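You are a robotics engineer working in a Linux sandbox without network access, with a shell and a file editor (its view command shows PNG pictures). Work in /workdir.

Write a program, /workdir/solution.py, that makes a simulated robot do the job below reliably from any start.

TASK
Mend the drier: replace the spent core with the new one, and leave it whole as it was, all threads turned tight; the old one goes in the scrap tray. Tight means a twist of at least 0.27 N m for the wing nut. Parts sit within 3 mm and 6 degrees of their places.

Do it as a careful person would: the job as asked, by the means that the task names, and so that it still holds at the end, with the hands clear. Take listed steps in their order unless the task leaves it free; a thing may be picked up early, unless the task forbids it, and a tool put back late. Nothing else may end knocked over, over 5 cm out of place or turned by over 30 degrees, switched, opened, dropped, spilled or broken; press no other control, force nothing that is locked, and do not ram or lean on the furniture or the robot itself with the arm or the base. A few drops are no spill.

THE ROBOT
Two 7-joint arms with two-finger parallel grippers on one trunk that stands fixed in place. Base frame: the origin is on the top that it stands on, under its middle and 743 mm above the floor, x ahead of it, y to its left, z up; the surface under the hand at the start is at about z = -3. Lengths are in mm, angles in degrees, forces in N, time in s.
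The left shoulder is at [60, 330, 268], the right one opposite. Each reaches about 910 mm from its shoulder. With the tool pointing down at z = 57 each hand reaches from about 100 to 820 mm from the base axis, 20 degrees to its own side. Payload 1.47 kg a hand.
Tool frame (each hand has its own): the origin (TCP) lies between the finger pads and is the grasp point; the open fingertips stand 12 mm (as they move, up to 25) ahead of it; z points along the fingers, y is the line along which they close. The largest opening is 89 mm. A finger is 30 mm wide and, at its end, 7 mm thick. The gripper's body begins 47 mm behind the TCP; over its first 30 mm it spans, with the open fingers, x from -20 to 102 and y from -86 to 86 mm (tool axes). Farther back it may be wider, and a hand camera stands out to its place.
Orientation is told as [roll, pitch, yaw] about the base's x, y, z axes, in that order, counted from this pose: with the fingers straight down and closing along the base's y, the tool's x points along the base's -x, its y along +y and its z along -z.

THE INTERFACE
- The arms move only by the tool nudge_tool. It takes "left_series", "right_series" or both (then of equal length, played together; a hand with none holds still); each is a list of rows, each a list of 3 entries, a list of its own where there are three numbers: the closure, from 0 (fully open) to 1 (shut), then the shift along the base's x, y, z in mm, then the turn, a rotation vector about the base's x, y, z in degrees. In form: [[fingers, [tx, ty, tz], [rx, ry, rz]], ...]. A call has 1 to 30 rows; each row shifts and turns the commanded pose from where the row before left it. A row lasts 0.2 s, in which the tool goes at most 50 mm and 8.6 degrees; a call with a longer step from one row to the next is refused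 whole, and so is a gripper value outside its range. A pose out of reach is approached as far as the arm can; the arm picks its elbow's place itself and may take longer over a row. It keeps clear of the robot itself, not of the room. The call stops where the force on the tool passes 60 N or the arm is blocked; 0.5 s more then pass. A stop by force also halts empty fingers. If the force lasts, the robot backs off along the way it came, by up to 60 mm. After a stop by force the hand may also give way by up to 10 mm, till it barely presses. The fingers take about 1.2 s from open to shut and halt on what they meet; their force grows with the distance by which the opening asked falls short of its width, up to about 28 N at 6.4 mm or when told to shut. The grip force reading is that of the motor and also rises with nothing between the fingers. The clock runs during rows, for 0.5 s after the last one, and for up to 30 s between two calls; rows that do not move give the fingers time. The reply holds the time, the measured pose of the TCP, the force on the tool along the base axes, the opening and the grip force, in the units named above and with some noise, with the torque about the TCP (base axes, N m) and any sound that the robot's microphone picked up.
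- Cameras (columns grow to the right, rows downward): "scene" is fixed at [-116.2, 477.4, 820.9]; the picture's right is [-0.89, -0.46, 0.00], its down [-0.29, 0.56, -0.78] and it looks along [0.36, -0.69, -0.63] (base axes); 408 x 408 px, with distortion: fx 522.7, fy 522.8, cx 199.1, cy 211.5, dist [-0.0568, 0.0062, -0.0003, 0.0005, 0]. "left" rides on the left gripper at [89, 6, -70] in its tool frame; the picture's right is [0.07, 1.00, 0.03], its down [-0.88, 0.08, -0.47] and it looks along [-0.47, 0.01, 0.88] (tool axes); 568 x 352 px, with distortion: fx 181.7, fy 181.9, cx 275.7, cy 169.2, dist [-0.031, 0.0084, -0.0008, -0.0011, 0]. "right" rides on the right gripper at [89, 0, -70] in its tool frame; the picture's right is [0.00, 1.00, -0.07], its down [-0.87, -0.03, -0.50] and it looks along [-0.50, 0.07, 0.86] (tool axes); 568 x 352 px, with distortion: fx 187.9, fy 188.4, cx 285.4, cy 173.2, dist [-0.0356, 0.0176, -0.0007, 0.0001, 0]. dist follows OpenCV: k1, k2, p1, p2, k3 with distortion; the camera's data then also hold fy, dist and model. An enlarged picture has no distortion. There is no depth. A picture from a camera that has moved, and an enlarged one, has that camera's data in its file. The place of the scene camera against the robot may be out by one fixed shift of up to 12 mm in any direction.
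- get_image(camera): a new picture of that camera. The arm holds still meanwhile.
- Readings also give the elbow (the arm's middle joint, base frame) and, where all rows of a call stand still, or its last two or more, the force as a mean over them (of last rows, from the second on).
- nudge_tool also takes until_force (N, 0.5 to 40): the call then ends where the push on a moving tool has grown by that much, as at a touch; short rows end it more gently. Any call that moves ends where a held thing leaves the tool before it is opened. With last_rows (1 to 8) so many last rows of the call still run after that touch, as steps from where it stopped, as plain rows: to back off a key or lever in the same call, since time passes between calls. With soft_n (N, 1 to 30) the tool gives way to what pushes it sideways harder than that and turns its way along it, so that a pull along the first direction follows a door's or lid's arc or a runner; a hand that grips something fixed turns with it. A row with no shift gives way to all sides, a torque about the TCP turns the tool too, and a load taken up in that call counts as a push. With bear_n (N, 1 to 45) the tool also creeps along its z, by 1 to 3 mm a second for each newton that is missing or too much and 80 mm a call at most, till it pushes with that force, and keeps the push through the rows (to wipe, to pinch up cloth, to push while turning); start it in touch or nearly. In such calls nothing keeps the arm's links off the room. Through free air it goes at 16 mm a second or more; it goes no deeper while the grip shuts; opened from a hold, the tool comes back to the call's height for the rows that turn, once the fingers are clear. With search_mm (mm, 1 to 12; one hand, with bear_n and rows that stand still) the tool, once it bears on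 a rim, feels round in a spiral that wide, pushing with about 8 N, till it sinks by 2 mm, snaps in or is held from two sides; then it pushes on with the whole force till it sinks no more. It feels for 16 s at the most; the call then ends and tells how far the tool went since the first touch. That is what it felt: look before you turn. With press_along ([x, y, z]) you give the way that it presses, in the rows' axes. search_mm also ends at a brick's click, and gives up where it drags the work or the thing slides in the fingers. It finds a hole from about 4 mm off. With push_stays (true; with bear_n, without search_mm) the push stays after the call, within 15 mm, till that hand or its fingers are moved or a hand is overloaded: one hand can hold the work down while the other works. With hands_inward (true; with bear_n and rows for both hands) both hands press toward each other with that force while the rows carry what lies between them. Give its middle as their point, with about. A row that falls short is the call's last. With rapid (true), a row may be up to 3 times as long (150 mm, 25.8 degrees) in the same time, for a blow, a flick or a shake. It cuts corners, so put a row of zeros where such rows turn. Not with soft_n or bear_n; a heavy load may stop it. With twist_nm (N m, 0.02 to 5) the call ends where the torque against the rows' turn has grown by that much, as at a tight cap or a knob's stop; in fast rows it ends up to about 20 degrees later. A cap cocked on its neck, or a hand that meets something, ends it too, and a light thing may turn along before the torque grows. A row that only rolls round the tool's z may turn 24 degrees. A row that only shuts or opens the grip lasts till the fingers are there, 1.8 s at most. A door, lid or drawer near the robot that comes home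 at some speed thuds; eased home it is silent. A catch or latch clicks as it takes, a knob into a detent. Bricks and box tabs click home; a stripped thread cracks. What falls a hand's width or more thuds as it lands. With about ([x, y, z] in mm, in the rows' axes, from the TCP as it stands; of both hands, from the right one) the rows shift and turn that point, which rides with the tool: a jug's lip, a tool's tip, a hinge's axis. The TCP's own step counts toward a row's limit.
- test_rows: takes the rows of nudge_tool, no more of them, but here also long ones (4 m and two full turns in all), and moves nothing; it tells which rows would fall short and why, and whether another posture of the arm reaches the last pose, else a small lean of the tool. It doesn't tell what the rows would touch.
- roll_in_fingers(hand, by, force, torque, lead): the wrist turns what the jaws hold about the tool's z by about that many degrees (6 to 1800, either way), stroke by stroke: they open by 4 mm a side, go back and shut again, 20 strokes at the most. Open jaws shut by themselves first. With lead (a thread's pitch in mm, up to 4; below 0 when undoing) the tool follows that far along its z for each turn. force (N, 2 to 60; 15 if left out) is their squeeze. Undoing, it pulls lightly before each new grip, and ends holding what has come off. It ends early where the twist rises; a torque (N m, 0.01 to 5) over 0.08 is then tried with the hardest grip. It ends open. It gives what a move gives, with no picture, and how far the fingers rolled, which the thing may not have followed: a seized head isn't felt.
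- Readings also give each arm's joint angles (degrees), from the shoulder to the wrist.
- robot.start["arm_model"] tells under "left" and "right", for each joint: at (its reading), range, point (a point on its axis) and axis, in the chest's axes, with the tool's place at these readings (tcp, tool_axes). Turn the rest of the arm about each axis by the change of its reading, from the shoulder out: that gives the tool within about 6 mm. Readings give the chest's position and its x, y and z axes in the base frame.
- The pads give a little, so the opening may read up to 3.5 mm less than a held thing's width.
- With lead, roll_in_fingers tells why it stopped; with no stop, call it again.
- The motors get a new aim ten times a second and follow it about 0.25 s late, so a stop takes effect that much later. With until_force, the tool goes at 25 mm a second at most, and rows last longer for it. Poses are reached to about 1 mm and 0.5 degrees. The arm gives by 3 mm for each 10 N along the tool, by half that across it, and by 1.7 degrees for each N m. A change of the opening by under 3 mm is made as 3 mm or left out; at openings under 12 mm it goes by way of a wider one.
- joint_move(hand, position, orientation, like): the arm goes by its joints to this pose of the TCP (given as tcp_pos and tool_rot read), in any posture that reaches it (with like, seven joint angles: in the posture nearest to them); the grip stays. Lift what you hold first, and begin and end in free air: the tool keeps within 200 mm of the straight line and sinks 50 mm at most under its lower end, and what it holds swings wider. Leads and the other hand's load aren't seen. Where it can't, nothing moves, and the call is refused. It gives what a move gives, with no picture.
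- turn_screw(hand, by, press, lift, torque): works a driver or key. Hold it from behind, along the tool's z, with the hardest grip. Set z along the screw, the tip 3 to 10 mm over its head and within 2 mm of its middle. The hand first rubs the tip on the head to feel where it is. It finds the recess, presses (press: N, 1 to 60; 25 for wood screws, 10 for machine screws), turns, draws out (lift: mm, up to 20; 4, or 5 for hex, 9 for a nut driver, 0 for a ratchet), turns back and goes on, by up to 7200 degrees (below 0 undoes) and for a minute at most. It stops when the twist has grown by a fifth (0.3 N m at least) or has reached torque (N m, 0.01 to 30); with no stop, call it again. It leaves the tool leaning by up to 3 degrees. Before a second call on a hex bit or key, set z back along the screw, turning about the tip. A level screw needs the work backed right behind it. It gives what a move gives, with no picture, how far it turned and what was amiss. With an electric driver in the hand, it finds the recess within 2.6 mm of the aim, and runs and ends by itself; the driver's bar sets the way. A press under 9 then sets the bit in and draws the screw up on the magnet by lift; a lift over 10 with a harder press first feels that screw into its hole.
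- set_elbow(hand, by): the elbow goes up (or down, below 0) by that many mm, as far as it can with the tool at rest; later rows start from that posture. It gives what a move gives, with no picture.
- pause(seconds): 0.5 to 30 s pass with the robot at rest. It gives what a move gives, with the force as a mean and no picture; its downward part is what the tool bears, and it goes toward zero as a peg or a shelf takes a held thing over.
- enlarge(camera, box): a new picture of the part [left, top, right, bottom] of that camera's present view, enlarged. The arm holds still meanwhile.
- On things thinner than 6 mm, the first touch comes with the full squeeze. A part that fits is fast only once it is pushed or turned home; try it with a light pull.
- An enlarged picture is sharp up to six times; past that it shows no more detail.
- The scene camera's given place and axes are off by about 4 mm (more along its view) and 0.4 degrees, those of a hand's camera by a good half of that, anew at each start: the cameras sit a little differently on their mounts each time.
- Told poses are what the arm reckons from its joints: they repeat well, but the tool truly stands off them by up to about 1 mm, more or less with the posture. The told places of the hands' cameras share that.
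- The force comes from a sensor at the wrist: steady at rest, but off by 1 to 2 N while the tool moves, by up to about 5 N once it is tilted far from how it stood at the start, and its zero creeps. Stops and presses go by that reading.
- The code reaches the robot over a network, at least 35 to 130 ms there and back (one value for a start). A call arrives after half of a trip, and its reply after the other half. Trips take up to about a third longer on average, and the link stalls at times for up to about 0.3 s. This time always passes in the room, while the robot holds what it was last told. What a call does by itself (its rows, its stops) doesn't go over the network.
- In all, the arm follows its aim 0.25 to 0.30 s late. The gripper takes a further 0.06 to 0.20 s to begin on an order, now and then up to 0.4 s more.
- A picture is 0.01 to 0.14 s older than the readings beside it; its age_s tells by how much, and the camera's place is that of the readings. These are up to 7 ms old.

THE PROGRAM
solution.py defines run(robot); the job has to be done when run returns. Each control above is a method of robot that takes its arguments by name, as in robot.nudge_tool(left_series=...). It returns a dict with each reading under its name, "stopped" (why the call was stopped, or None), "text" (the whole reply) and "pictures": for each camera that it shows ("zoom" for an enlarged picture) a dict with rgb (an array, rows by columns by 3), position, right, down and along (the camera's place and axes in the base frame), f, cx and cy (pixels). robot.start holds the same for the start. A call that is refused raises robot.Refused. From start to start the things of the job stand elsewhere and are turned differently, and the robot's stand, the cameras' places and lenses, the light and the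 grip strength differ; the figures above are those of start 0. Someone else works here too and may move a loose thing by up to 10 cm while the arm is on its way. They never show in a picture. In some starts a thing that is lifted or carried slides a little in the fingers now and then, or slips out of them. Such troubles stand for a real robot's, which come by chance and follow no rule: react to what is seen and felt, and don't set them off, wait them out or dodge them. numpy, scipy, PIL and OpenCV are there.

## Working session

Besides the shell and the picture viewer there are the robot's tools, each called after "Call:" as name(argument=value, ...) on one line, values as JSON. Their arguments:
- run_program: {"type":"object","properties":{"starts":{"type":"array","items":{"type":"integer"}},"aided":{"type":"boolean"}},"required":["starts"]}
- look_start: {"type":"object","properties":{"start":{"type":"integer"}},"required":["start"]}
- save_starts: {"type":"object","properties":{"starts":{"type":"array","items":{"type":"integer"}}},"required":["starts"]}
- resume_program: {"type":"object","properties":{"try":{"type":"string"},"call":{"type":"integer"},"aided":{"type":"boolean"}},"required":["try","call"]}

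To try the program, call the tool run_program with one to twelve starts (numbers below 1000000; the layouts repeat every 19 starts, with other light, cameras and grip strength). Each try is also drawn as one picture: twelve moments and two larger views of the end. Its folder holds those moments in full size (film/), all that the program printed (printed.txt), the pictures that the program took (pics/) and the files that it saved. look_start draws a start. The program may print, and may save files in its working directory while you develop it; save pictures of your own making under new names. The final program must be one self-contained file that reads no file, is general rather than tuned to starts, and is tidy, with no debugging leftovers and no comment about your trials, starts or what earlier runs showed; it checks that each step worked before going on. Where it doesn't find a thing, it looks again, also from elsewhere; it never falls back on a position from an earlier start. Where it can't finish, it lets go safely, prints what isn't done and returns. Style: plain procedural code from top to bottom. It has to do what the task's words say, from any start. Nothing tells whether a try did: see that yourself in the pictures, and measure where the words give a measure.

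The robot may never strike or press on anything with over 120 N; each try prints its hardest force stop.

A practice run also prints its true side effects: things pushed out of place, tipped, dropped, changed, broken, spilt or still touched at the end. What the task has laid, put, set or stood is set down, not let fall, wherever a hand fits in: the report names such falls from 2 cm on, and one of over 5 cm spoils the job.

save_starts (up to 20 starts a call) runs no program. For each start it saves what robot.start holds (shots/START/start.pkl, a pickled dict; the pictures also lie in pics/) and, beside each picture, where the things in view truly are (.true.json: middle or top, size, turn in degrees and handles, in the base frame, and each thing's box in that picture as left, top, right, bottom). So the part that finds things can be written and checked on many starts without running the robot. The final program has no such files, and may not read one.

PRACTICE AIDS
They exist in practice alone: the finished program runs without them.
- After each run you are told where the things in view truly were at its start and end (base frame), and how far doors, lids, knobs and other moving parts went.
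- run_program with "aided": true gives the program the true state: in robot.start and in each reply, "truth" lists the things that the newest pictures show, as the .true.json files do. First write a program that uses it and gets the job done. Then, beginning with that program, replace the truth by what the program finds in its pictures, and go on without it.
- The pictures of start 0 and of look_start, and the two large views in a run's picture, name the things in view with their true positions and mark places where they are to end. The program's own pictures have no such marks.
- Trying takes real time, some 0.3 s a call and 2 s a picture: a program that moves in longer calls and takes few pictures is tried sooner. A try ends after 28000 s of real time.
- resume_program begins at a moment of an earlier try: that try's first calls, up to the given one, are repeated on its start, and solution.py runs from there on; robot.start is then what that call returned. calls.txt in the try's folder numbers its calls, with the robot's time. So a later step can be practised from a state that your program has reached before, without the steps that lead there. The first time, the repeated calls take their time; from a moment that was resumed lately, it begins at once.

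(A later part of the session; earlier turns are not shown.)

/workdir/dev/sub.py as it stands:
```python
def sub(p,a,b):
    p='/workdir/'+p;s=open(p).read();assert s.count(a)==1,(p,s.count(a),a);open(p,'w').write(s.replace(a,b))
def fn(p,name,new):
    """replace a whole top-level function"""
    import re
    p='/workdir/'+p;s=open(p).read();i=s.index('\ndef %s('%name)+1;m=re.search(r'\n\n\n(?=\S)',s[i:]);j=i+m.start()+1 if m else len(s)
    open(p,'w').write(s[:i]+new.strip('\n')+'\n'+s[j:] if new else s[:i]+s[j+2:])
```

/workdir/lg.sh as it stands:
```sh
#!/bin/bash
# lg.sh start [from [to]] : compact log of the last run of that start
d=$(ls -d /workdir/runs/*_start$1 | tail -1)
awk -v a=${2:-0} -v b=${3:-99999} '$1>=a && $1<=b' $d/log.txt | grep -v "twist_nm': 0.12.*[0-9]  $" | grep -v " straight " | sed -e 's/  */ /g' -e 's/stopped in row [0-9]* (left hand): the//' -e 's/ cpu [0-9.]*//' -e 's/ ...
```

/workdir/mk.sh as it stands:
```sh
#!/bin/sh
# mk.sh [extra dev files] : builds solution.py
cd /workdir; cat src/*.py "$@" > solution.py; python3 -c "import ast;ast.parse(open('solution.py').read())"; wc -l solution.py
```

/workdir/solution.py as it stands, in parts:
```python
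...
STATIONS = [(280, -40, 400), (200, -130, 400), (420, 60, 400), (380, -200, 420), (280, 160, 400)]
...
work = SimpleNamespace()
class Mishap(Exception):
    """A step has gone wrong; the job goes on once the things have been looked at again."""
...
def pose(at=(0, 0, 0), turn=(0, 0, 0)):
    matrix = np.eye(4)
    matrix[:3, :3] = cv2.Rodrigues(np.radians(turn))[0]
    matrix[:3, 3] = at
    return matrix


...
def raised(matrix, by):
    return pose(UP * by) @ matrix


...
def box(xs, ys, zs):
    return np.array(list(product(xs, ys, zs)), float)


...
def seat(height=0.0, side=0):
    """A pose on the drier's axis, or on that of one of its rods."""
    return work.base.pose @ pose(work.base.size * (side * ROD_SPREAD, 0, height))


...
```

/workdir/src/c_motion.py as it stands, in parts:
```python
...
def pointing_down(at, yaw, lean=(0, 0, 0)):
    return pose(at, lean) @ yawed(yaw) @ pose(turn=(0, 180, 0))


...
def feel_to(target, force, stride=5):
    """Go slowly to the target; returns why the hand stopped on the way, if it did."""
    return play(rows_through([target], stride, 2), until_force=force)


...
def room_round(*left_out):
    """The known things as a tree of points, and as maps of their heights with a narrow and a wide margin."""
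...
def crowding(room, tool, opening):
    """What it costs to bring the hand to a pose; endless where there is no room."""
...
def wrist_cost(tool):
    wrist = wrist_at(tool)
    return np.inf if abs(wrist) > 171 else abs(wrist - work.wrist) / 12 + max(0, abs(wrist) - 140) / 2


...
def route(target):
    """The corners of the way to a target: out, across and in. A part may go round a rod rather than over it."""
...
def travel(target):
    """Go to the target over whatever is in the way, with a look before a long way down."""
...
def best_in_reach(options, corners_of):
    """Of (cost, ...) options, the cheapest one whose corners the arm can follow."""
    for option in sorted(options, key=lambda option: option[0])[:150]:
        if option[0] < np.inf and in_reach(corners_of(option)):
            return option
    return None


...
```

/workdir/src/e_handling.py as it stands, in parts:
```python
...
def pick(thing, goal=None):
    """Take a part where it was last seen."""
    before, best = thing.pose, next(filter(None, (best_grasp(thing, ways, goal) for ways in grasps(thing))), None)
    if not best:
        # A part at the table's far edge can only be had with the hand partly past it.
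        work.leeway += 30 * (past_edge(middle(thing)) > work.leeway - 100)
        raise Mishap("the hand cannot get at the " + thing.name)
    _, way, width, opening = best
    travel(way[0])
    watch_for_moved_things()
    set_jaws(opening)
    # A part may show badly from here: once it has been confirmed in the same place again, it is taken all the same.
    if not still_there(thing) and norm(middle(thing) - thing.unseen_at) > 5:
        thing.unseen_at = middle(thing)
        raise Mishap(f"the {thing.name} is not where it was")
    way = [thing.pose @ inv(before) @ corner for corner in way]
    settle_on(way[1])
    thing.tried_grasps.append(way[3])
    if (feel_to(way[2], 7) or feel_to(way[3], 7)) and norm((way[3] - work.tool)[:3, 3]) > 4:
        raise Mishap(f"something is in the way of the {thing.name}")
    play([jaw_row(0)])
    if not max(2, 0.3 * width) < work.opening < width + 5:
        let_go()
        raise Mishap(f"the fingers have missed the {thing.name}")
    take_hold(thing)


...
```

View /workdir/runs/038_start3/film.png

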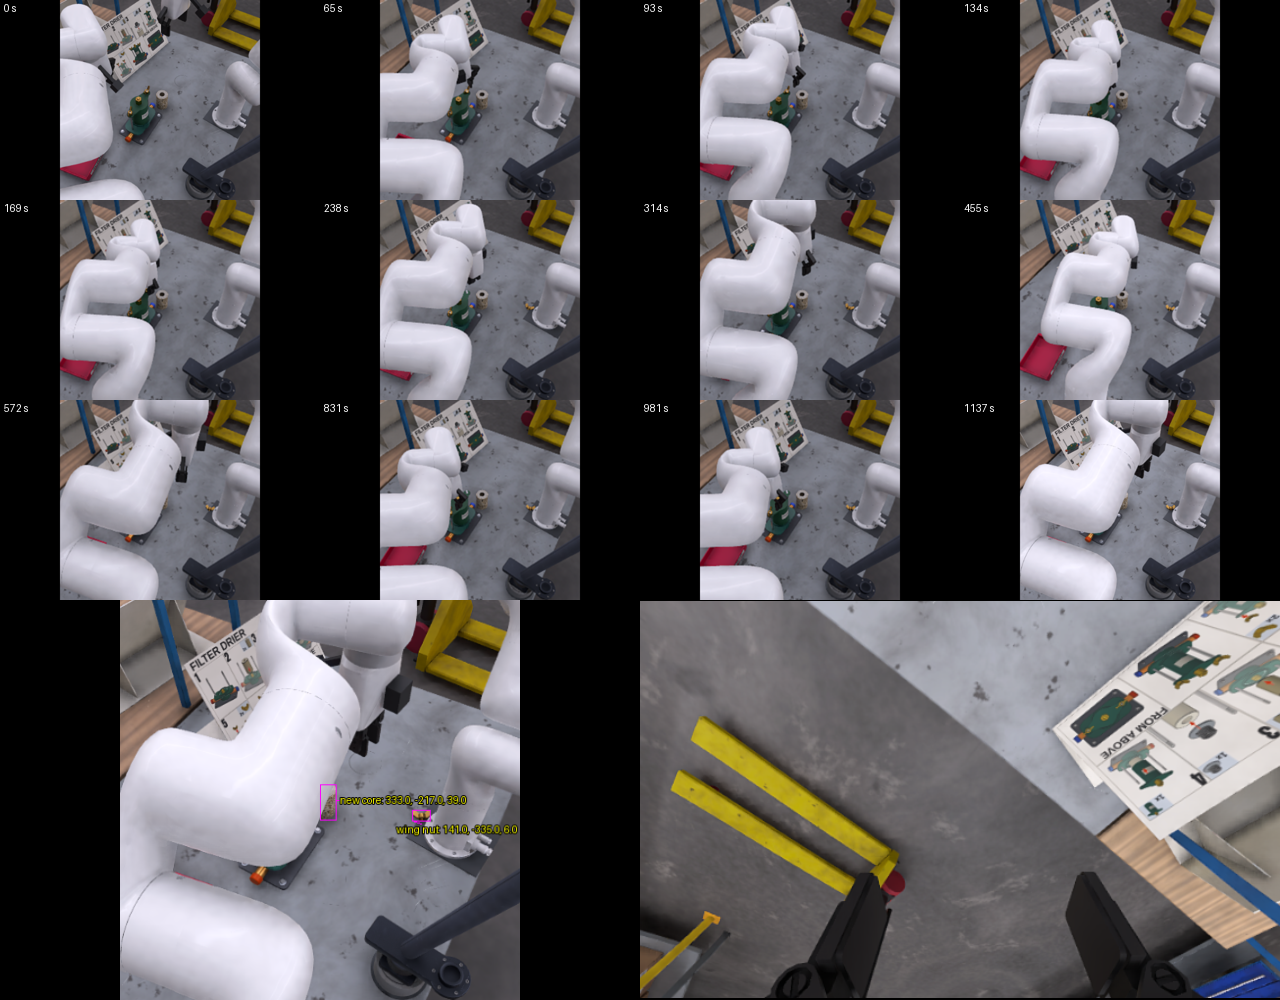

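```bash
cd /workdir && W=210 ./lg.sh 3 980 2000 | uniq -f1 | cut -c1-190 | head -24; W=210 ./lg.sh 3 1100 2000 | tail -8 | cut -c1-190; sed -n '/^def withdraw/,/^def park/p' src/c_motion.py
```

```text
 984.3 elbow [139.1, 65.0, 378.0] [72.5, 58.2, 4.4, 55.8, 15.2, 73.9, 64.4]
 985.9 still_there -> False wing nut [141.6 -332.6 5.3] foot 4.5 yaw 24.0 tilt 86.3 | true [141, -333, 6] foot -2.0 yaw -155.0 tilt 90 v68-68 q 0.40 l 0.19 c572
 990.3 pick -> None wing nut [141.6 -332.6 5.3] foot 4.5 yaw 24.0 tilt 86.3 | true [141, -333, 6] foot -2.0 yaw -155.0 tilt 90 v67-68 c575
 990.3 tool [165.8 -329.3 27.8] yaw 175 lean [2.2 19.7] wrist 63 w 14.0
 990.3 x left hand would fall short: row 1, 2, 3, 4, 5, 6, 7, 8, 9, 10, 11, 12, 13, 14, 15 (row 1: the arm would meet the robot's body; sho
 990.3 x left hand would fall short: row 1, 2, 3, 4, 5, 6, 7, 8 (row 1: the arm would meet the robot's body; short by 100.0 mm and 0.0 degr
 990.3 x left hand would fall short: row 1, 2, 3, 4, 5, 6, 7, 8, 9, 10, 11, 12, 13, 14 (row 1: the arm would meet the robot's body; short b
 990.3 x left hand would fall short: row 1, 2, 3, 4, 5, 6, 7, 8, 9, 10, 11, 12, 13, 14, 15, 16 (row 1: the arm would meet the robot's body;
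 990.3 x left hand would fall short: row 1, 2, 3, 4, 5, 6, 7 (row 1: the arm would meet the robot's body; short by 100.0 mm and 0.0 degrees
 990.3 PRINT Mishap: there is no room to set down the wing nut.
 990.3 x left hand would fall short: row 1, 2, 3, 4, 5, 6, 7, 8, 9, 10, 11, 12 (row 1: the arm would meet the robot's body; short by 100.0 
 990.3 x left hand would fall short: row 1, 2, 3, 4, 5, 6, 7, 8 (row 1: the arm would meet the robot's body; short by 100.0 mm and 0.0 degr
 990.3 x left hand would fall short: row 1, 2, 3, 4, 5, 6, 7, 8, 9, 10, 11, 12, 13 (row 1: the arm would meet the robot's body; short by 10
 990.3 x left hand would fall short: row 1, 2, 3, 4, 5, 6 (row 1: the arm would meet the robot's body; short by 100.0 mm and 0.0 degrees; a
 990.3 PRINT Mishap: there is no room to set down the wing nut.
 990.3 x left hand would fall short: row 1, 2, 3, 4, 5, 6, 7, 8, 9, 10, 11, 12, 13, 14, 15 (row 1: the arm would meet the robot's body; sho
 990.3 x left hand would fall short: row 1, 2, 3, 4, 5, 6, 7, 8 (row 1: the arm would meet the robot's body; short by 100.0 mm and 0.0 degr
 990.3 x left hand would fall short: row 1, 2, 3, 4, 5, 6, 7, 8, 9, 10, 11, 12, 13, 14 (row 1: the arm would meet the robot's body; short b
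 990.3 x left hand would fall short: row 1, 2, 3, 4, 5, 6, 7, 8, 9, 10, 11, 12, 13, 14, 15, 16 (row 1: the arm would meet the robot's body;
 990.3 x left hand would fall short: row 1, 2, 3, 4, 5, 6, 7 (row 1: the arm would meet the robot's body; short by 100.0 mm and 0.0 degrees
 990.3 PRINT Mishap: there is no room to set down the wing nut.
 990.3 x left hand would fall short: row 1, 2, 3, 4, 5, 6, 7, 8, 9, 10, 11, 12 (row 1: the arm would meet the robot's body; short by 100.0 
 990.3 x left hand would fall short: row 1, 2, 3, 4, 5, 6, 7, 8 (row 1: the arm would meet the robot's body; short by 100.0 mm and 0.0 degr
 990.3 x left hand would fall short: row 1, 2, 3, 4, 5, 6, 7, 8, 9, 10, 11, 12, 13 (row 1: the arm would meet the robot's body; short by 10
1123.0 . {'until_force': 5} [166.0, -329.7, 28.1] 174.5 F [-1.5, 0.0, 1.1] Tz -0.01 w 13.7 the force on the tool changed by as much 
1124.2 x left hand would fall short: row 1, 2, 3, 4 (row 1: the arm would meet the robot's body; short by 91.0 mm and 0.0 degrees; another 
1124.2 x left hand would fall short: row 1, 4 (row 1: the arm would meet the robot's body; short by 47.0 mm and 0.0 degrees; no clear postu
1124.2 x left hand would fall short: row 1, 2, 3 (row 1: the arm would meet the robot's body; short by 47.0 mm and 0.0 degrees; another pos
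1124.2 x left hand would fall short: row 1, 2, 3, 4, 5, 6, 7, 8 (row 1: the arm would meet the robot's body; short by 47.0 mm and 0.0 degre
1124.2 x left hand would fall short: row 1, 2 (row 1: the arm would meet the robot's body; short by 47.0 mm and 0.0 degrees; another postur
1124.2 x left hand would fall short: row 1, 2, 3, 4, 5, 6 (row 1: the arm would meet the robot's body; short by 47.0 mm and 0.0 degrees; an
1137.0 END real 1848 pictures 69
def withdraw():
    """Take the hand high up over the table and set it upright; while no way leads there, edge towards it."""
    tools = [pointing_down(at, yaw) for at in STATIONS for yaw in range(0, 360, 30)]
    for _ in range(4):
        best = best_in_reach([(norm(tool[:3, 3] - work.tool[:3, 3]) + wrist_cost(tool), tool) for tool in tools],
                             lambda option: route(option[1]))
        if best:
            return travel(best[1])
        room, steps = room_round(work.held), [pose(shift) @ work.tool for shift in box(*[[0, -40, 40]] * 2, [15, 60])]
        best = best_in_reach([(min(crowding(room, step, work.opening), 300) + norm(step[:3, 3] - STATIONS[0]), step)
                              for step in steps], lambda option: [option[1]])
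        feel_to(best[1] if best else raised(work.tool, 60), 15, 10)
    raise Mishap("the hand does not get free")


def ease_arm():
    """Leave a leaning or stretched posture, from which few ways lead on."""
    if norm(lean_of(work.tool)) > 10 or ceiling(work.tool) < work.table + 300:
        withdraw()


def park_right_arm():
```

```bash
cd /workdir && cat > /tmp/p.py <<'EOF'
exec(open('dev/sub.py').read())
fn('src/c_motion.py', 'withdraw', '''
def edge_out():
    """Feel a short way up and towards the middle of the table, out of a spot from which no planned way leads on."""
    room, steps = room_round(work.held), [pose(shift) @ work.tool for shift in box(*[[0, -40, 40]] * 2, [15, 60])]
    best = best_in_reach([(min(crowding(room, step, work.opening), 300) + norm(step[:3, 3] - STATIONS[0]), step)
                          for step in steps], lambda option: [option[1]])
    feel_to(best[1] if best else raised(work.tool, 60), 15, 10)


def withdraw():
    """Take the hand high up over the table and set it upright."""
    tools = [pointing_down(at, yaw) for at in STATIONS for yaw in range(0, 360, 30)]
    for _ in range(4):
        best = best_in_reach([(norm(tool[:3, 3] - work.tool[:3, 3]) + wrist_cost(tool), tool) for tool in tools],
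                             lambda option: route(option[1]))
        if best:
            return travel(best[1])
        edge_out()
    raise Mishap("the hand does not get free")
''')
sub('src/e_handling.py', '''    if not best:
        raise Mishap("there is no room to set down the " + thing.name)''', '''    if not best:
        if norm((thing.pose - seat())[:2, 3]) > 100:
            edge_out()
        raise Mishap("there is no room to set down the " + thing.name)''')
EOF
grep -q "def edge_out" src/c_motion.py || python3 /tmp/p.py; ./mk.sh && python3 dev/lint.py; awk 'length>120' solution.py; grep -n "edge_out" solution.py; rm -rf old/src_v10; cp -r src old/src_v10; ./mk.sh dev/debug.py
```

```text
1796 solution.py
unused top ['run'] dups []
attrs never read set()
972:def edge_out():
988:        edge_out()
1487:            edge_out()
1890 solution.py
```

Call:
run_program(starts=[362,371,378,363,367,368,369,370,372,376,364,366], aided=true)

```text
start 362: the program ran to its end; ended at 1040 s after 636 calls; force stops 0; side effects: none; picture: runs/039_start362/film.png
truly, at the start (base frame, mm): new core middle [63.0, -168.0, 39.0], turned -174.0 degrees; drier shell middle [167.0, -75.0, 110.0], turned -84.0 degrees; wing nut middle [161.0, -15.0, 167.0], turned -84.0 degrees; wing nut middle [173.0, -135.0, 167.0], turned -84.0 degrees; scrap tray top [312.0, 83.0, 1.0], turned -92.0 degrees; leaflet middle [433.0, -306.0, 126.0], turned -80.0 degrees; scrap tray middle [312.0, 83.0, 15.0], turned -92.0 degrees
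truly, at the end (base frame, mm): drier shell middle [167.0, -76.0, 110.0], turned -84.0 degrees; wing nut middle [161.0, -15.0, 167.0], turned 179.0 degrees; wing nut middle [173.0, -135.0, 167.0], turned 178.0 degrees; spent core middle [312.0, 81.0, 43.0], turned -80.0 degrees; scrap tray top [312.0, 83.0, 1.0], turned -92.0 degrees; leaflet middle [433.0, -306.0, 126.0], turned -80.0 degrees
The drier is mended.

start 371: the program ran to its end; ended at 1136 s after 781 calls; force stops 0; side effects: none; picture: runs/039_start371/film.png
truly, at the start (base frame, mm): new core middle [46.0, -218.0, 39.0], turned -98.0 degrees; drier shell middle [152.0, -111.0, 110.0], turned -97.0 degrees; wing nut middle [159.0, -52.0, 166.0], turned -97.0 degrees; wing nut middle [144.0, -171.0, 168.0], turned 113.0 degrees; scrap tray top [138.0, 148.0, 1.0], turned -66.0 degrees; leaflet middle [380.0, -367.0, 124.0], turned -117.0 degrees
truly, at the end (base frame, mm): drier shell middle [152.0, -112.0, 110.0], turned -97.0 degrees; wing nut middle [159.0, -52.0, 166.0], turned 39.0 degrees; wing nut middle [144.0, -171.0, 166.0], turned 27.0 degrees; spent core middle [139.0, 147.0, 43.0], turned -101.0 degrees; scrap tray top [138.0, 148.0, 1.0], turned -66.0 degrees; leaflet middle [380.0, -367.0, 124.0], turned -117.0 degrees
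The drier is mended.

start 378: the program ran to its end; ended at 1028 s after 630 calls; force stops 0; side effects: none; picture: runs/039_start378/film.png
truly, at the start (base frame, mm): new core middle [393.0, -138.0, 38.0], turned 68.0 degrees; drier shell middle [216.0, -118.0, 109.0], turned -85.0 degrees; wing nut middle [211.0, -58.0, 168.0], turned 124.0 degrees; wing nut middle [221.0, -179.0, 165.0], turned -85.0 degrees; scrap tray top [367.0, 108.0, 0.0], turned -59.0 degrees; scrap tray middle [367.0, 108.0, 14.0], turned -59.0 degrees
truly, at the end (base frame, mm): drier shell middle [216.0, -119.0, 109.0], turned -85.0 degrees; wing nut middle [211.0, -58.0, 165.0], turned 171.0 degrees; wing nut middle [221.0, -179.0, 165.0], turned -10.0 degrees; spent core middle [367.0, 106.0, 42.0], turned -79.0 degrees; scrap tray top [367.0, 108.0, 0.0], turned -59.0 degrees
The drier is mended.

start 363: the program ran to its end; ended at 1080 s after 655 calls; force stops 0; side effects: none; picture: runs/039_start363/film.png
truly, at the start (base frame, mm): new core middle [382.0, -66.0, 36.0], turned 81.0 degrees; drier shell middle [266.0, -28.0, 109.0], turned -97.0 degrees; wing nut middle [273.0, 33.0, 166.0], turned -97.0 degrees; wing nut middle [259.0, -89.0, 166.0], turned -97.0 degrees; scrap tray top [356.0, 223.0, -2.0], turned -102.0 degrees; scrap tray middle [356.0, 223.0, 11.0], turned -102.0 degrees; leaflet middle [436.0, -455.0, 123.0], turned -81.0 degrees
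truly, at the end (base frame, mm): drier shell middle [267.0, -29.0, 109.0], turned -97.0 degrees; wing nut middle [273.0, 33.0, 166.0], turned -7.0 degrees; wing nut middle [259.0, -89.0, 166.0], turned 170.0 degrees; spent core middle [356.0, 221.0, 40.0], turned -80.0 degrees; scrap tray top [356.0, 223.0, -2.0], turned -102.0 degrees; leaflet middle [436.0, -455.0, 123.0], turned -81.0 degrees
The drier is mended.

start 367: the program ran to its end; ended at 1140 s after 823 calls; force stops 0; side effects: none; picture: runs/039_start367/film.png
truly, at the start (base frame, mm): new core middle [260.0, -168.0, 37.0], turned 17.0 degrees; drier shell middle [306.0, -5.0, 108.0], turned -96.0 degrees; wing nut middle [312.0, 55.0, 165.0], turned -96.0 degrees; wing nut middle [300.0, -65.0, 166.0], turned -81.0 degrees; scrap tray top [249.0, 299.0, 0.0], turned -90.0 degrees; leaflet middle [542.0, -288.0, 126.0], turned -90.0 degrees; scrap tray middle [249.0, 299.0, 14.0], turned -90.0 degrees
truly, at the end (base frame, mm): drier shell middle [307.0, -4.0, 109.0], turned -96.0 degrees; wing nut middle [300.0, -65.0, 165.0], turned -31.0 degrees; spent core middle [250.0, 296.0, 41.0], turned -80.0 degrees
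The drier is mended.

start 368: the program ran to its end; ended at 953 s after 592 calls; force stops 0; side effects: none; picture: runs/039_start368/film.png
truly, at the start (base frame, mm): new core middle [124.0, -155.0, 38.0], turned 23.0 degrees; drier shell middle [275.0, -88.0, 108.0], turned -90.0 degrees; wing nut middle [275.0, -29.0, 166.0], turned 35.0 degrees; wing nut middle [275.0, -148.0, 164.0], turned -90.0 degrees; scrap tray top [199.0, 151.0, 1.0], turned -137.0 degrees; scrap tray middle [199.0, 151.0, 14.0], turned -137.0 degrees; leaflet middle [506.0, -259.0, 133.0], turned -100.0 degrees
truly, at the end (base frame, mm): drier shell middle [275.0, -89.0, 108.0], turned -90.0 degrees; wing nut middle [275.0, -29.0, 164.0], turned 103.0 degrees; wing nut middle [275.0, -148.0, 164.0], turned 91.0 degrees; spent core middle [197.0, 150.0, 42.0], turned -80.0 degrees; scrap tray top [199.0, 151.0, 1.0], turned -137.0 degrees
The drier is mended.

start 369: the program ran to its end; ended at 1165 s after 750 calls; force stops 0; side effects: none; picture: runs/039_start369/film.png
truly, at the start (base frame, mm): new core middle [201.0, -180.0, 30.0], turned -115.0 degrees; drier shell middle [303.0, -58.0, 97.0], turned -97.0 degrees; wing nut middle [310.0, -2.0, 151.0], turned -158.0 degrees; wing nut middle [296.0, -115.0, 152.0], turned 122.0 degrees; scrap tray top [396.0, 209.0, -5.0], turned -101.0 degrees; leaflet middle [431.0, -481.0, 118.0], turned -115.0 degrees; scrap tray middle [396.0, 209.0, 8.0], turned -101.0 degrees
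truly, at the end (base frame, mm): drier shell middle [304.0, -58.0, 97.0], turned -97.0 degrees; wing nut middle [310.0, -2.0, 151.0], turned 154.0 degrees; wing nut middle [296.0, -115.0, 150.0], turned 74.0 degrees; spent core middle [397.0, 209.0, 34.0], turned -81.0 degrees; scrap tray top [396.0, 209.0, -5.0], turned -101.0 degrees; leaflet middle [431.0, -481.0, 118.0], turned -115.0 degrees
Mishap: the wing nut is not where it was.
The drier is mended.

start 370: the program ran to its end; ended at 1091 s after 684 calls; force stops 0; side effects: none; picture: runs/039_start370/film.png
truly, at the start (base frame, mm): new core middle [83.0, -137.0, 38.0], turned 137.0 degrees; drier shell middle [245.0, -89.0, 108.0], turned -89.0 degrees; wing nut middle [244.0, -30.0, 164.0], turned -157.0 degrees; wing nut middle [245.0, -148.0, 163.0], turned -89.0 degrees; scrap tray top [213.0, 185.0, 1.0], turned -39.0 degrees; leaflet middle [466.0, -427.0, 132.0], turned -100.0 degrees; scrap tray middle [213.0, 185.0, 14.0], turned -39.0 degrees
truly, at the end (base frame, mm): drier shell middle [245.0, -90.0, 108.0], turned -89.0 degrees; wing nut middle [244.0, -30.0, 163.0], turned -106.0 degrees; wing nut middle [245.0, -148.0, 163.0], turned -108.0 degrees; spent core middle [212.0, 186.0, 42.0], turned -80.0 degrees; scrap tray top [213.0, 185.0, 1.0], turned -39.0 degrees
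Mishap: the shell has slipped.
The drier is mended.

start 372: the program ran to its end; ended at 1167 s after 720 calls; force stops 0; side effects: none; picture: runs/039_start372/film.png
truly, at the start (base frame, mm): new core middle [96.0, -220.0, 30.0], turned -114.0 degrees; drier shell middle [245.0, -95.0, 95.0], turned -93.0 degrees; wing nut middle [249.0, -40.0, 146.0], turned -93.0 degrees; wing nut middle [242.0, -150.0, 148.0], turned -27.0 degrees; scrap tray top [304.0, 161.0, -4.0], turned -90.0 degrees; leaflet middle [457.0, -477.0, 125.0], turned -93.0 degrees
truly, at the end (base frame, mm): drier shell middle [245.0, -96.0, 95.0], turned -93.0 degrees; wing nut middle [249.0, -40.0, 146.0], turned 29.0 degrees; wing nut middle [242.0, -150.0, 146.0], turned -16.0 degrees; spent core middle [304.0, 157.0, 34.0], turned -75.0 degrees; scrap tray top [304.0, 160.0, -4.0], turned -90.0 degrees; leaflet middle [457.0, -477.0, 125.0], turned -93.0 degrees
Mishap: the new core has slipped.
The drier is mended.

start 376: the program ran to its end; ended at 944 s after 620 calls; force stops 0; side effects: none; picture: runs/039_start376/film.png
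truly, at the start (base frame, mm): new core middle [253.0, -313.0, 40.0], turned -24.0 degrees; drier shell middle [333.0, -104.0, 113.0], turned -85.0 degrees; wing nut middle [328.0, -43.0, 173.0], turned 106.0 degrees; wing nut middle [339.0, -166.0, 171.0], turned -85.0 degrees; scrap tray top [421.0, 125.0, 1.0], turned -99.0 degrees; scrap tray middle [421.0, 125.0, 14.0], turned -99.0 degrees; leaflet middle [522.0, -329.0, 121.0], turned -93.0 degrees
truly, at the end (base frame, mm): drier shell middle [333.0, -105.0, 113.0], turned -85.0 degrees; wing nut middle [328.0, -43.0, 171.0], turned -154.0 degrees; wing nut middle [339.0, -166.0, 171.0], turned -5.0 degrees; spent core middle [420.0, 126.0, 44.0], turned -80.0 degrees; scrap tray top [421.0, 125.0, 1.0], turned -99.0 degrees; scrap tray middle [421.0, 125.0, 14.0], turned -99.0 degrees
The drier is mended.

start 364: the program ran to its end; ended at 1085 s after 703 calls; force stops 0; side effects: none; picture: runs/039_start364/film.png
truly, at the start (base frame, mm): new core middle [333.0, -217.0, 39.0], turned -5.0 degrees; drier shell middle [347.0, -80.0, 110.0], turned -83.0 degrees; wing nut middle [340.0, -21.0, 167.0], turned -65.0 degrees; wing nut middle [354.0, -140.0, 166.0], turned -83.0 degrees; scrap tray top [431.0, 183.0, 2.0], turned -74.0 degrees; scrap tray middle [431.0, 183.0, 15.0], turned -74.0 degrees
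truly, at the end (base frame, mm): drier shell middle [348.0, -81.0, 110.0], turned -84.0 degrees; wing nut middle [340.0, -21.0, 166.0], turned 179.0 degrees; wing nut middle [354.0, -140.0, 166.0], turned 126.0 degrees; spent core middle [434.0, 181.0, 43.0], turned -80.0 degrees
The drier is mended.

start 366: the program ran to its end; ended at 1331 s after 802 calls; force stops 0; side effects: none; picture: runs/039_start366/film.png
truly, at the start (base frame, mm): new core middle [121.0, -25.0, 34.0], turned 81.0 degrees; drier shell middle [278.0, -36.0, 106.0], turned -86.0 degrees; wing nut middle [274.0, 25.0, 166.0], turned -102.0 degrees; wing nut middle [282.0, -98.0, 166.0], turned 42.0 degrees; scrap tray top [304.0, 218.0, -5.0], turned -71.0 degrees; leaflet middle [534.0, -202.0, 126.0], turned -76.0 degrees; scrap tray middle [304.0, 218.0, 9.0], turned -71.0 degrees
truly, at the end (base frame, mm): drier shell middle [278.0, -37.0, 106.0], turned 94.0 degrees; wing nut middle [274.0, 25.0, 164.0], turned -136.0 degrees; wing nut middle [282.0, -98.0, 164.0], turned 10.0 degrees; spent core middle [216.0, 167.0, 38.0], turned -80.0 degrees; scrap tray top [212.0, 169.0, -5.0], turned -19.0 degrees; leaflet middle [534.0, -202.0, 126.0], turned -76.0 degrees
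Mishap: the shell has slipped.
Mishap: the spring plate has slipped.
The drier is mended.
```

```bash
cd /workdir && ./mk.sh; W=200 ./lg.sh 366 330 1100 | cut -c1-200
```

```text
1796 solution.py
 335.3 pick -> None shell [278.1 -36.5 108. ] foot 33.1 yaw 93.7 tilt 0.1 | true [278, -36, 106] foot 34.0 yaw -86.0 tilt 0 v33-34 c197
 335.3 tool [278.4 -36.3 178.6] yaw -176 lean [0.1 0. ] wrist 63 w 23.3
 346.2 . {} [489.3, 293.4, 158.9] -170.4 F [0.2, -0.1, 0.1] Tz 0.01 w 0.0 the held thing left the tool; the comman 
 350.1 PRINT Mishap: the shell has slipped.
 356.3 MOVED scrap tray [[304.0, 218.0, 9.0]] [212.0, 169.0, 9.0] -19.0 0
 398.7 identify -> 0.3 shell [352.9 309.8 24.4] foot 23.4 yaw -135.5 tilt 89.3 | true [355, 308, 27] foot -35.0 yaw -136.0 tilt 89 v39-40 q 0.90 l 0.33 c219
 411.6 identify -> 0.3 shell [353.3 310.1 26. ] foot 24.4 yaw -135.2 tilt 88.8 | true [355, 308, 27] foot -35.0 yaw -136.0 tilt 89 v41-42 q 0.81 l 0.37 c226
 411.6 hunt -> True shell [353.3 310.1 26. ] foot 24.4 yaw -135.2 tilt 88.8 | true [355, 308, 27] foot -35.0 yaw -136.0 tilt 89 v35-42 c226
 419.4 identify -> 0.0 scrap tray [303.2 218.9 7.5] foot -9.5 yaw 108.8 tilt 0.0 | true [212, 169, 9] foot -9.0 yaw -19.0 tilt 0 v43-44 q 0.12 l 0.00 c233
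 419.4 identify -> 0.0 scrap tray [303.2 218.9 7.5] foot -9.5 yaw 108.8 tilt 0.0 | true [212, 169, 9] foot -9.0 yaw -19.0 tilt 0 v43-44 q 0.14 l 0.01 c233
 429.4 identify -> 0.26 new core [120.2 -24.1 32.7] foot -9.8 yaw -2.2 tilt 0.7 | true [121, -25, 34] foot -9.0 yaw 81.0 tilt 0 v45-46 q 0.80 l 0.33 c240
 436.2 identify -> 0.29 spring plate [277.7 -36.4 125.7] foot 109.5 yaw 93.7 tilt 1.3 | true [278, -36, 127] foot 110.0 yaw -86.0 tilt 0 v47-48 q 0.71 l 0.40 c246
 449.8 identify -> 0.21 wing nut [414.5 84.9 4.3] foot -8.6 yaw 79.5 tilt 0.3 | true [415, 85, 4] foot -9.0 yaw 81.0 tilt 0 v49-50 q 0.64 l 0.33 c254
 461.6 identify -> 0.22 wing nut [145.5 54.2 5.1] foot -7.9 yaw -119.4 tilt 0.8 | true [145, 54, 4] foot -9.0 yaw 61.0 tilt 0 v52-53 q 0.63 l 0.35 c262
 483.2 identify -> 0.31 scrap tray [215.1 168.6 7.4] foot -9.3 yaw 161.4 tilt 0.0 | true [212, 169, 9] foot -9.0 yaw -19.0 tilt 0 v58-59 q 0.81 l 0.38 c277
 492.8 identify -> 0.26 scrap tray [215.5 167.9 9. ] foot -7.8 yaw 161.3 tilt 0.0 | true [212, 169, 9] foot -9.0 yaw -19.0 tilt 0 v60-61 q 0.75 l 0.35 c284
 492.8 hunt -> True scrap tray [215.5 167.9 9. ] foot -7.8 yaw 161.3 tilt 0.0 | true [212, 169, 9] foot -9.0 yaw -19.0 tilt 0 v54-61 c284
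 503.7 still_there -> True shell [353.9 309.3 26. ] foot 24.4 yaw -135.4 tilt 88.8 | true [355, 308, 27] foot -35.0 yaw -136.0 tilt 89 v64-64 q 0.87 l 0.25 c291
 513.1 pick -> None shell [353.9 309.3 26. ] foot 24.4 yaw -135.4 tilt 88.8 | true [355, 308, 27] foot -35.0 yaw -136.0 tilt 89 v62-64 c297
 513.1 tool [357.9 305.2 30. ] yaw -46 lean [0.1 -0.2] wrist 133 w 68.9
 524.5 look_in_hand -> True shell [416.3 292. 88.3] foot 13.5 yaw 40.6 tilt 2.0 | true [416, 292, 87] foot 12.0 yaw 41.0 tilt 2 v66-66 grip [-68.6 -0. 4.6] [57.3 -0. ] q 0.83 l 0.19 c302
 529.4 . {'until_force': 14} [413.5, 297.7, 59.8] 131.7 F [-0.3, -0.1, -5.4] Tz -0.03 w 68.4 the force on the tool changed by as much 
 529.4 lower_onto -> None shell [415. 295. 65.4] foot -9.5 yaw 40.0 tilt 0.0 | true [416, 292, 87] foot 12.0 yaw 41.0 tilt 2 v65-66 c303
 529.4 tool [413.5 297.7 59.8] yaw 109 lean [-84.9 -28.2] wrist -175 w 68.4
 547.5 identify -> 0.28 shell [414.5 294. 65.5] foot -9.4 yaw 40.7 tilt 0.1 | true [415, 294, 64] foot -9.0 yaw 41.0 tilt 0 v67-68 q 0.87 l 0.32 c315
 555.1 still_there -> True spring plate [277.7 -36.4 125.7] foot 109.5 yaw 93.8 tilt 1.3 | true [278, -36, 127] foot 110.0 yaw -86.0 tilt 0 v70-70 q 0.75 l 0.33 c320
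 560.3 pick -> None spring plate [277.7 -36.4 125.7] foot 109.5 yaw 93.8 tilt 1.3 | true [278, -36, 127] foot 110.0 yaw -86.0 tilt 0 v69-70 c324
 560.3 tool [278.3 -36.7 149.8] yaw 124 lean [0.4 1.2] wrist 1 w 27.1
 566.2 look_in_hand -> True spring plate [160.1 -94.5 28.1] foot 11.8 yaw 79.9 tilt 0.4 | true [160, -95, 29] foot 12.0 yaw -100.0 tilt 1 v72-72 grip [-0.1 -0.1 40. ] [-0.2 -0. ] q 0.69 l 0.19 c328
 570.5 . {'until_force': 5} [160.4, -95.4, 31.0] 110.1 F [0.2, -0.1, 0.4] Tz 0.0 w 27.1 the force on the tool changed by as much 
 570.5 lower_onto -> None spring plate [160. -95. 5.9] foot -10.4 yaw 80.0 tilt 0.0 | true [160, -95, 29] foot 12.0 yaw -100.0 tilt 1 v71-72 c329
 570.5 tool [160.4 -95.4 31. ] yaw 110 lean [-0.2 -0.2] wrist 20 w 27.1
 582.4 identify -> 0.19 spent core [277.7 -36.1 75.1] foot 32.6 yaw 93.5 tilt 0.6 | true [278, -36, 76] foot 34.0 yaw -86.0 tilt 0 v73-74 q 0.77 l 0.25 c338
 596.1 identify -> 0.24 spring plate [160.4 -95.6 6.2] foot -10.1 yaw 79.7 tilt 0.8 | true [160, -96, 8] foot -9.0 yaw -100.0 tilt 0 v76-77 q 0.64 l 0.38 c347
 603.4 still_there -> True spent core [277.2 -35.7 75.1] foot 32.6 yaw 93.2 tilt 0.6 | true [278, -36, 76] foot 34.0 yaw -86.0 tilt 0 v79-79 q 0.78 l 0.24 c352
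 611.5 pick -> None spent core [277.2 -35.7 75.1] foot 32.6 yaw 93.2 tilt 0.6 | true [278, -36, 76] foot 34.0 yaw -86.0 tilt 0 v78-79 c358
 611.5 tool [277.2 -36.5 110.5] yaw 63 lean [0.8 -0.1] wrist -56 w 52.3
 618.2 identify -> 0.0 new core [120.2 -24.1 32.7] foot -9.8 yaw -2.2 tilt 0.7 | true [121, -25, 34] foot -9.0 yaw 81.0 tilt 0 v80-80 q 0.27 l 0.00 c361
 618.2 look_in_hand -> True spent core [215.2 168.2 82.5] foot 40.0 yaw 100.2 tilt 0.5 | true [215, 168, 82] foot 39.0 yaw -80.0 tilt 1 v81-81 grip [-1. -0.3 77.5] [0.4 0.3] q 0.68 l 0.19 c362
 625.6 . {'until_force': 5} [215.6, 167.4, 72.7] 70.2 F [0.1, 0.0, -2.9] Tz 0.0 w 52.3 the force on the tool changed by as much 
 625.6 lower_onto -> None spent core [215.5 167.9 37. ] foot -5.5 yaw 100.0 tilt 0.0 | true [215, 168, 82] foot 39.0 yaw -80.0 tilt 1 v80-81 c363
 625.6 tool [215.6 167.4 72.7] yaw 70 lean [0.1 -0. ] wrist -58 w 52.3
 634.2 identify -> 0.31 spent core [216. 167.6 36.7] foot -5.8 yaw 100.1 tilt 0.3 | true [216, 167, 38] foot -5.0 yaw -80.0 tilt 0 v82-83 q 0.80 l 0.38 c371
 642.8 still_there -> True new core [120.3 -24.3 32.7] foot -9.8 yaw -1.9 tilt 0.7 | true [121, -25, 34] foot -9.0 yaw 81.0 tilt 0 v86-86 q 0.61 l 0.28 c378
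 649.1 pick -> None new core [120.3 -24.3 32.7] foot -9.8 yaw -1.9 tilt 0.7 | true [121, -25, 34] foot -9.0 yaw 81.0 tilt 0 v84-86 c382
 649.1 tool [120.3 -25.3 68.2] yaw 128 lean [0.1 -0.3] wrist 26 w 54.0
 653.0 look_in_hand -> True new core [278.6 -35.8 107. ] foot 64.5 yaw -10.9 tilt 0.6 | true [278, -36, 107] foot 64.0 yaw 72.0 tilt 1 v87-87 grip [-0.7 -0. 76.7] [0.9 -0. ] q 0.75 l 0.24 c385
 660.0 . {'until_force': 5} [277.5, -36.0, 110.8] 119.3 F [0.6, -0.3, -2.2] Tz 0.01 w 54.0 the force on the tool changed by as much 
 660.0 lower_onto -> None new core [278. -36. 75.5] foot 33.0 yaw -11.2 tilt 0.0 | true [278, -36, 107] foot 64.0 yaw 72.0 tilt 1 v87-87 c389
 660.0 tool [277.5 -36. 110.8] yaw 119 lean [-0.8 -0.4] wrist -1 w 54.0
 670.6 identify -> 0.27 new core [277.2 -36.4 74.9] foot 32.4 yaw -11.5 tilt 0.3 | true [277, -36, 76] foot 34.0 yaw 72.0 tilt 0 v88-89 q 0.70 l 0.38 c398
 675.6 identify -> 0.0 scrap tray [215.5 167.9 9. ] foot -7.8 yaw 161.3 tilt 0.0 | true [212, 169, 9] foot -9.0 yaw -19.0 tilt 0 v90-90 q 0.49 l 0.01 c401
 679.0 still_there -> True spring plate [160.8 -95.8 6.2] foot -10.1 yaw 79.8 tilt 0.8 | true [160, -96, 8] foot -9.0 yaw -100.0 tilt 0 v92-92 q 0.75 l 0.32 c405
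 683.8 pick -> None spring plate [160.8 -95.8 6.2] foot -10.1 yaw 79.8 tilt 0.8 | true [160, -96, 8] foot -9.0 yaw -100.0 tilt 0 v90-92 c408
 683.8 tool [160.8 -96.3 29.8] yaw -120 lean [0.2 0.7] wrist 141 w 27.6
 687.9 . {} [276.8, -36.6, 169.6] -106.4 F [0.2, -0.3, 0.6] Tz 0.01 w 0.0 the held thing left the tool; the comman 
 692.0 PRINT Mishap: the spring plate has slipped.
 702.1 identify -> 0.26 shell [414.7 294.8 65.5] foot -9.4 yaw 40.6 tilt 0.1 | true [415, 294, 64] foot -9.0 yaw 41.0 tilt 0 v93-94 q 0.88 l 0.30 c420
 710.2 identify -> 0.28 scrap tray [215.7 168.1 8.8] foot -8.1 yaw 161.5 tilt 0.0 | true [212, 169, 9] foot -9.0 yaw -19.0 tilt 0 v95-96 q 0.76 l 0.36 c426
 719.8 identify -> 0.14 new core [277.2 -36.3 75.5] foot 33.0 yaw -11.9 tilt 1.2 | true [277, -37, 76] foot 34.0 yaw 72.0 tilt 0 v97-98 q 0.66 l 0.21 c432
 719.8 identify -> 0.14 new core [277.2 -36.3 75.5] foot 33.0 yaw -11.9 tilt 1.2 | true [277, -37, 76] foot 34.0 yaw 72.0 tilt 0 v97-98 q 0.66 l 0.21 c432
 724.1 identify -> 0.0 shell [414.7 294.8 65.5] foot -9.4 yaw 40.6 tilt 0.1 | true [415, 294, 64] foot -9.0 yaw 41.0 tilt 0 v99-99 q 0.29 l 0.01 c435
 731.1 identify -> 0.31 spent core [216.6 167.5 36.8] foot -5.7 yaw 100.3 tilt 0.3 | true [216, 167, 38] foot -5.0 yaw -80.0 tilt 0 v100-101 q 0.81 l 0.38 c441
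 743.2 identify -> 0.0 shell [414.7 294.8 65.5] foot -9.4 yaw 40.6 tilt 0.1 | true [415, 294, 64] foot -9.0 yaw 41.0 tilt 0 v104-104 q 0.30 l 0.00 c449
 745.9 identify -> 0.25 wing nut [414.6 85. 4.5] foot -8.5 yaw 79.8 tilt 0.3 | true [415, 85, 4] foot -9.0 yaw 81.0 tilt 0 v103-105 q 0.70 l 0.35 c451
 757.0 identify -> 0.34 wing nut [145.2 54.2 4.5] foot -8.5 yaw -119.3 tilt 0.6 | true [145, 54, 4] foot -9.0 yaw 61.0 tilt 0 v107-108 q 0.90 l 0.38 c459
 803.3 identify -> 0.38 spring plate [277.6 -36. 126.1] foot 109.8 yaw 93.4 tilt 1.0 | true [278, -37, 127] foot 110.0 yaw -90.0 tilt 0 v113-114 q 0.85 l 0.45 c474
 811.9 identify -> 0.26 spring plate [277.7 -36.2 125.8] foot 109.5 yaw 93.4 tilt 0.4 | true [278, -37, 127] foot 110.0 yaw -90.0 tilt 0 v115-116 q 0.66 l 0.39 c480
 811.9 hunt -> True spring plate [277.7 -36.2 125.8] foot 109.5 yaw 93.4 tilt 0.4 | true [278, -37, 127] foot 110.0 yaw -90.0 tilt 0 v109-116 c480
 820.0 still_there -> True spring plate [277.9 -36.3 125.8] foot 109.5 yaw 93.3 tilt 0.4 | true [278, -37, 127] foot 110.0 yaw -90.0 tilt 0 v118-118 q 0.78 l 0.36 c485
 825.2 pick -> None spring plate [277.9 -36.3 125.8] foot 109.5 yaw 93.3 tilt 0.4 | true [278, -37, 127] foot 110.0 yaw -90.0 tilt 0 v117-118 c489
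 825.2 tool [277.3 -36.4 150.5] yaw 63 lean [-0.4 0. ] wrist -58 w 27.6
 827.2 look_in_hand -> True spring plate [276.5 -36.6 145.5] foot 129.2 yaw 93.8 tilt 0.6 | true [276, -37, 147] foot 130.0 yaw -90.0 tilt 0 v119-119 grip [-0.6 0.1 41.3] [-0.1 -0.5] q 0.71 l 0.19 c49
 831.6 . {'until_force': 5} [276.4, -37.6, 150.5] 63.4 F [0.4, 0.0, 0.3] Tz 0.01 w 27.6 the force on the tool changed by as much 
 831.6 lower_onto -> None spring plate [276.5 -36.8 125.8] foot 109.5 yaw 93.8 tilt 0.0 | true [276, -37, 147] foot 130.0 yaw -90.0 tilt 0 v119-119 c494
 831.6 tool [276.4 -37.6 150.5] yaw 63 lean [0.1 -0.5] wrist -56 w 27.6
 840.2 identify -> 0.32 spring plate [276.3 -37. 126.2] foot 110.0 yaw 94.1 tilt 0.5 | true [276, -37, 127] foot 110.0 yaw -90.0 tilt 0 v120-121 q 0.77 l 0.42 c502
 846.4 still_there -> True shell [414.1 294.7 65.5] foot -9.4 yaw 40.7 tilt 0.1 | true [415, 294, 64] foot -9.0 yaw 41.0 tilt 0 v123-123 q 0.81 l 0.25 c507
 851.8 pick -> None shell [414.1 294.7 65.5] foot -9.4 yaw 40.7 tilt 0.1 | true [415, 294, 64] foot -9.0 yaw 41.0 tilt 0 v122-123 c510
 851.8 tool [414.6 294.8 136.1] yaw 131 lean [0.2 -0.1] wrist -30 w 23.3
 857.3 look_in_hand -> True shell [277.7 -37.3 240.1] foot 165.2 yaw 93.6 tilt 0.5 | true [278, -38, 238] foot 166.0 yaw 94.0 tilt 0 v124-124 grip [-0.1 0.2 145.7] [-0.1 -0.1] q 0.77 l 0.21 c513
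 865.4 look_in_hand -> True shell [278.5 -36.2 136.8] foot 61.9 yaw 93.6 tilt 0.1 | true [278, -37, 135] foot 63.0 yaw 94.0 tilt 0 v125-125 grip [0.1 0.3 145.6] [-0.2 -0.1] q 0.74 l 0.20 c518
 871.4 . {'until_force': 14} [278.6, -36.6, 178.3] -175.9 F [-0.1, 0.1, -8.0] Tz 0.02 w 23.3 the force on the tool changed by as much 
 871.4 lower_onto -> None shell [278. -36. 107.9] foot 33.0 yaw 93.8 tilt 0.0 | true [278, -37, 135] foot 63.0 yaw 94.0 tilt 0 v124-125 c520
 871.4 tool [278.6 -36.6 178.3] yaw -176 lean [0.2 0.1] wrist 63 w 23.3
 882.3 identify -> 0.26 shell [278.5 -36.8 107.9] foot 33.0 yaw 94.1 tilt 0.1 | true [278, -37, 106] foot 34.0 yaw 94.0 tilt 0 v126-127 q 0.86 l 0.30 c528
 893.9 still_there -> True wing nut [415.1 85.4 4.5] foot -8.5 yaw 80.5 tilt 0.3 | true [415, 85, 4] foot -9.0 yaw 81.0 tilt 0 v130-130 q 0.93 l 0.34 c535
 900.0 pick -> None wing nut [415.1 85.4 4.5] foot -8.5 yaw 80.5 tilt 0.3 | true [415, 85, 4] foot -9.0 yaw 81.0 tilt 0 v128-130 c540
 900.0 tool [415. 85. 30.2] yaw -100 lean [0.4 -0.6] wrist 116 w 5.3
 905.6 look_in_hand -> True wing nut [281.2 -98.6 184.5] foot 171.5 yaw 103.5 tilt 0.2 | true [281, -99, 185] foot 172.0 yaw 103.0 tilt 0 v131-131 grip [-0.5 0. 39.3] [0.2 0.2] q 0.74 l 0.09 c543
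 909.3 . {'until_force': 5} [282.0, -97.1, 198.4] -76.1 F [-0.2, -0.7, 0.4] Tz 0.01 w 5.3 the force on the tool changed by as much 
 909.3 lower_onto -> None wing nut [282. -97.5 173. ] foot 160.1 yaw 103.8 tilt 0.0 | true [281, -99, 185] foot 172.0 yaw 103.0 tilt 0 v131-131 c545
 909.3 tool [282. -97.1 198.4] yaw -76 lean [0.5 -0.3] wrist 168 w 5.3
 922.2 put_nut_on -> None wing nut [282. -97.6 172. ] foot 159.1 yaw 136.7 tilt 0.4 | true [281, -99, 185] foot 172.0 yaw 103.0 tilt 0 v128-131 c549
 933.1 identify -> 0.23 wing nut [281.6 -97.3 171.3] foot 158.3 yaw 137.0 tilt 0.8 | true [282, -98, 171] foot 158.0 yaw 137.0 tilt 0 v132-133 q 0.71 l 0.33 c558
 941.6 straddle -> (180, np.float64(76.99246456777465)) wing nut [281.8 -97.3 171.3] foot 158.3 yaw 137.0 tilt 0.0 | true [282, -98, 171] foot 158.0 yaw 137.0 tilt 0 c565
1046.8 . {'twist_nm': 0.12} [282.2, -97.8, 190.4] -150.8 F [1.0, -0.3, 0.5] Tz -0.04 w 5.3 the torque grew by the amount asked; the 
1055.3 turn_tight -> True c621
1055.3 twists -160:0.16 -162:0.22 -165:0.32 -166:0.40 -168:0.47 -168:0.40 -170:0.51 -170:0.52
1056.6 tighten_nut -> None wing nut [281.8 -97.3 163.9] foot 151.0 yaw 15.3 tilt 0.0 | true [282, -98, 171] foot 158.0 yaw 137.0 tilt 0 c622
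1068.1 identify -> 0.31 wing nut [281.9 -97.8 164. ] foot 151.1 yaw 10.1 tilt 0.2 | true [282, -98, 164] foot 151.0 yaw 10.0 tilt 0 v134-135 q 0.88 l 0.36 c631
1075.5 still_there -> True wing nut [145. 54.4 4.5] foot -8.5 yaw -119.3 tilt 0.6 | true [145, 54, 4] foot -9.0 yaw 61.0 tilt 0 v138-138 q 0.94 l 0.34 c638
1080.7 pick -> None wing nut [145. 54.4 4.5] foot -8.5 yaw -119.3 tilt 0.6 | true [145, 54, 4] foot -9.0 yaw 61.0 tilt 0 v136-138 c642
1080.7 tool [144.9 54.5 30.8] yaw 60 lean [-1. 0.5] wrist -51 w 5.3
1089.4 look_in_hand -> True wing nut [273. 26.2 181.3] foot 168.3 yaw 113.9 tilt 0.4 | true [273, 26, 181] foot 168.0 yaw -66.0 tilt 1 v139-139 grip [-0.7 0. 43.8] [0.4 -0. ] q 0.81 l 0.12 c646
1093.2 . {'until_force': 5} [273.8, 25.6, 203.0] -66.2 F [0.0, -0.7, 0.8] Tz 0.03 w 5.3 the force on the tool changed by as much 
1093.2 lower_onto -> None wing nut [273.9 25.5 173. ] foot 160.1 yaw 113.8 tilt 0.0 | true [273, 26, 181] foot 168.0 yaw -66.0 tilt 1 v139-139 c648
1093.2 tool [273.8 25.6 203. ] yaw -66 lean [0.4 0.1] wrist 157 w 5.3
```

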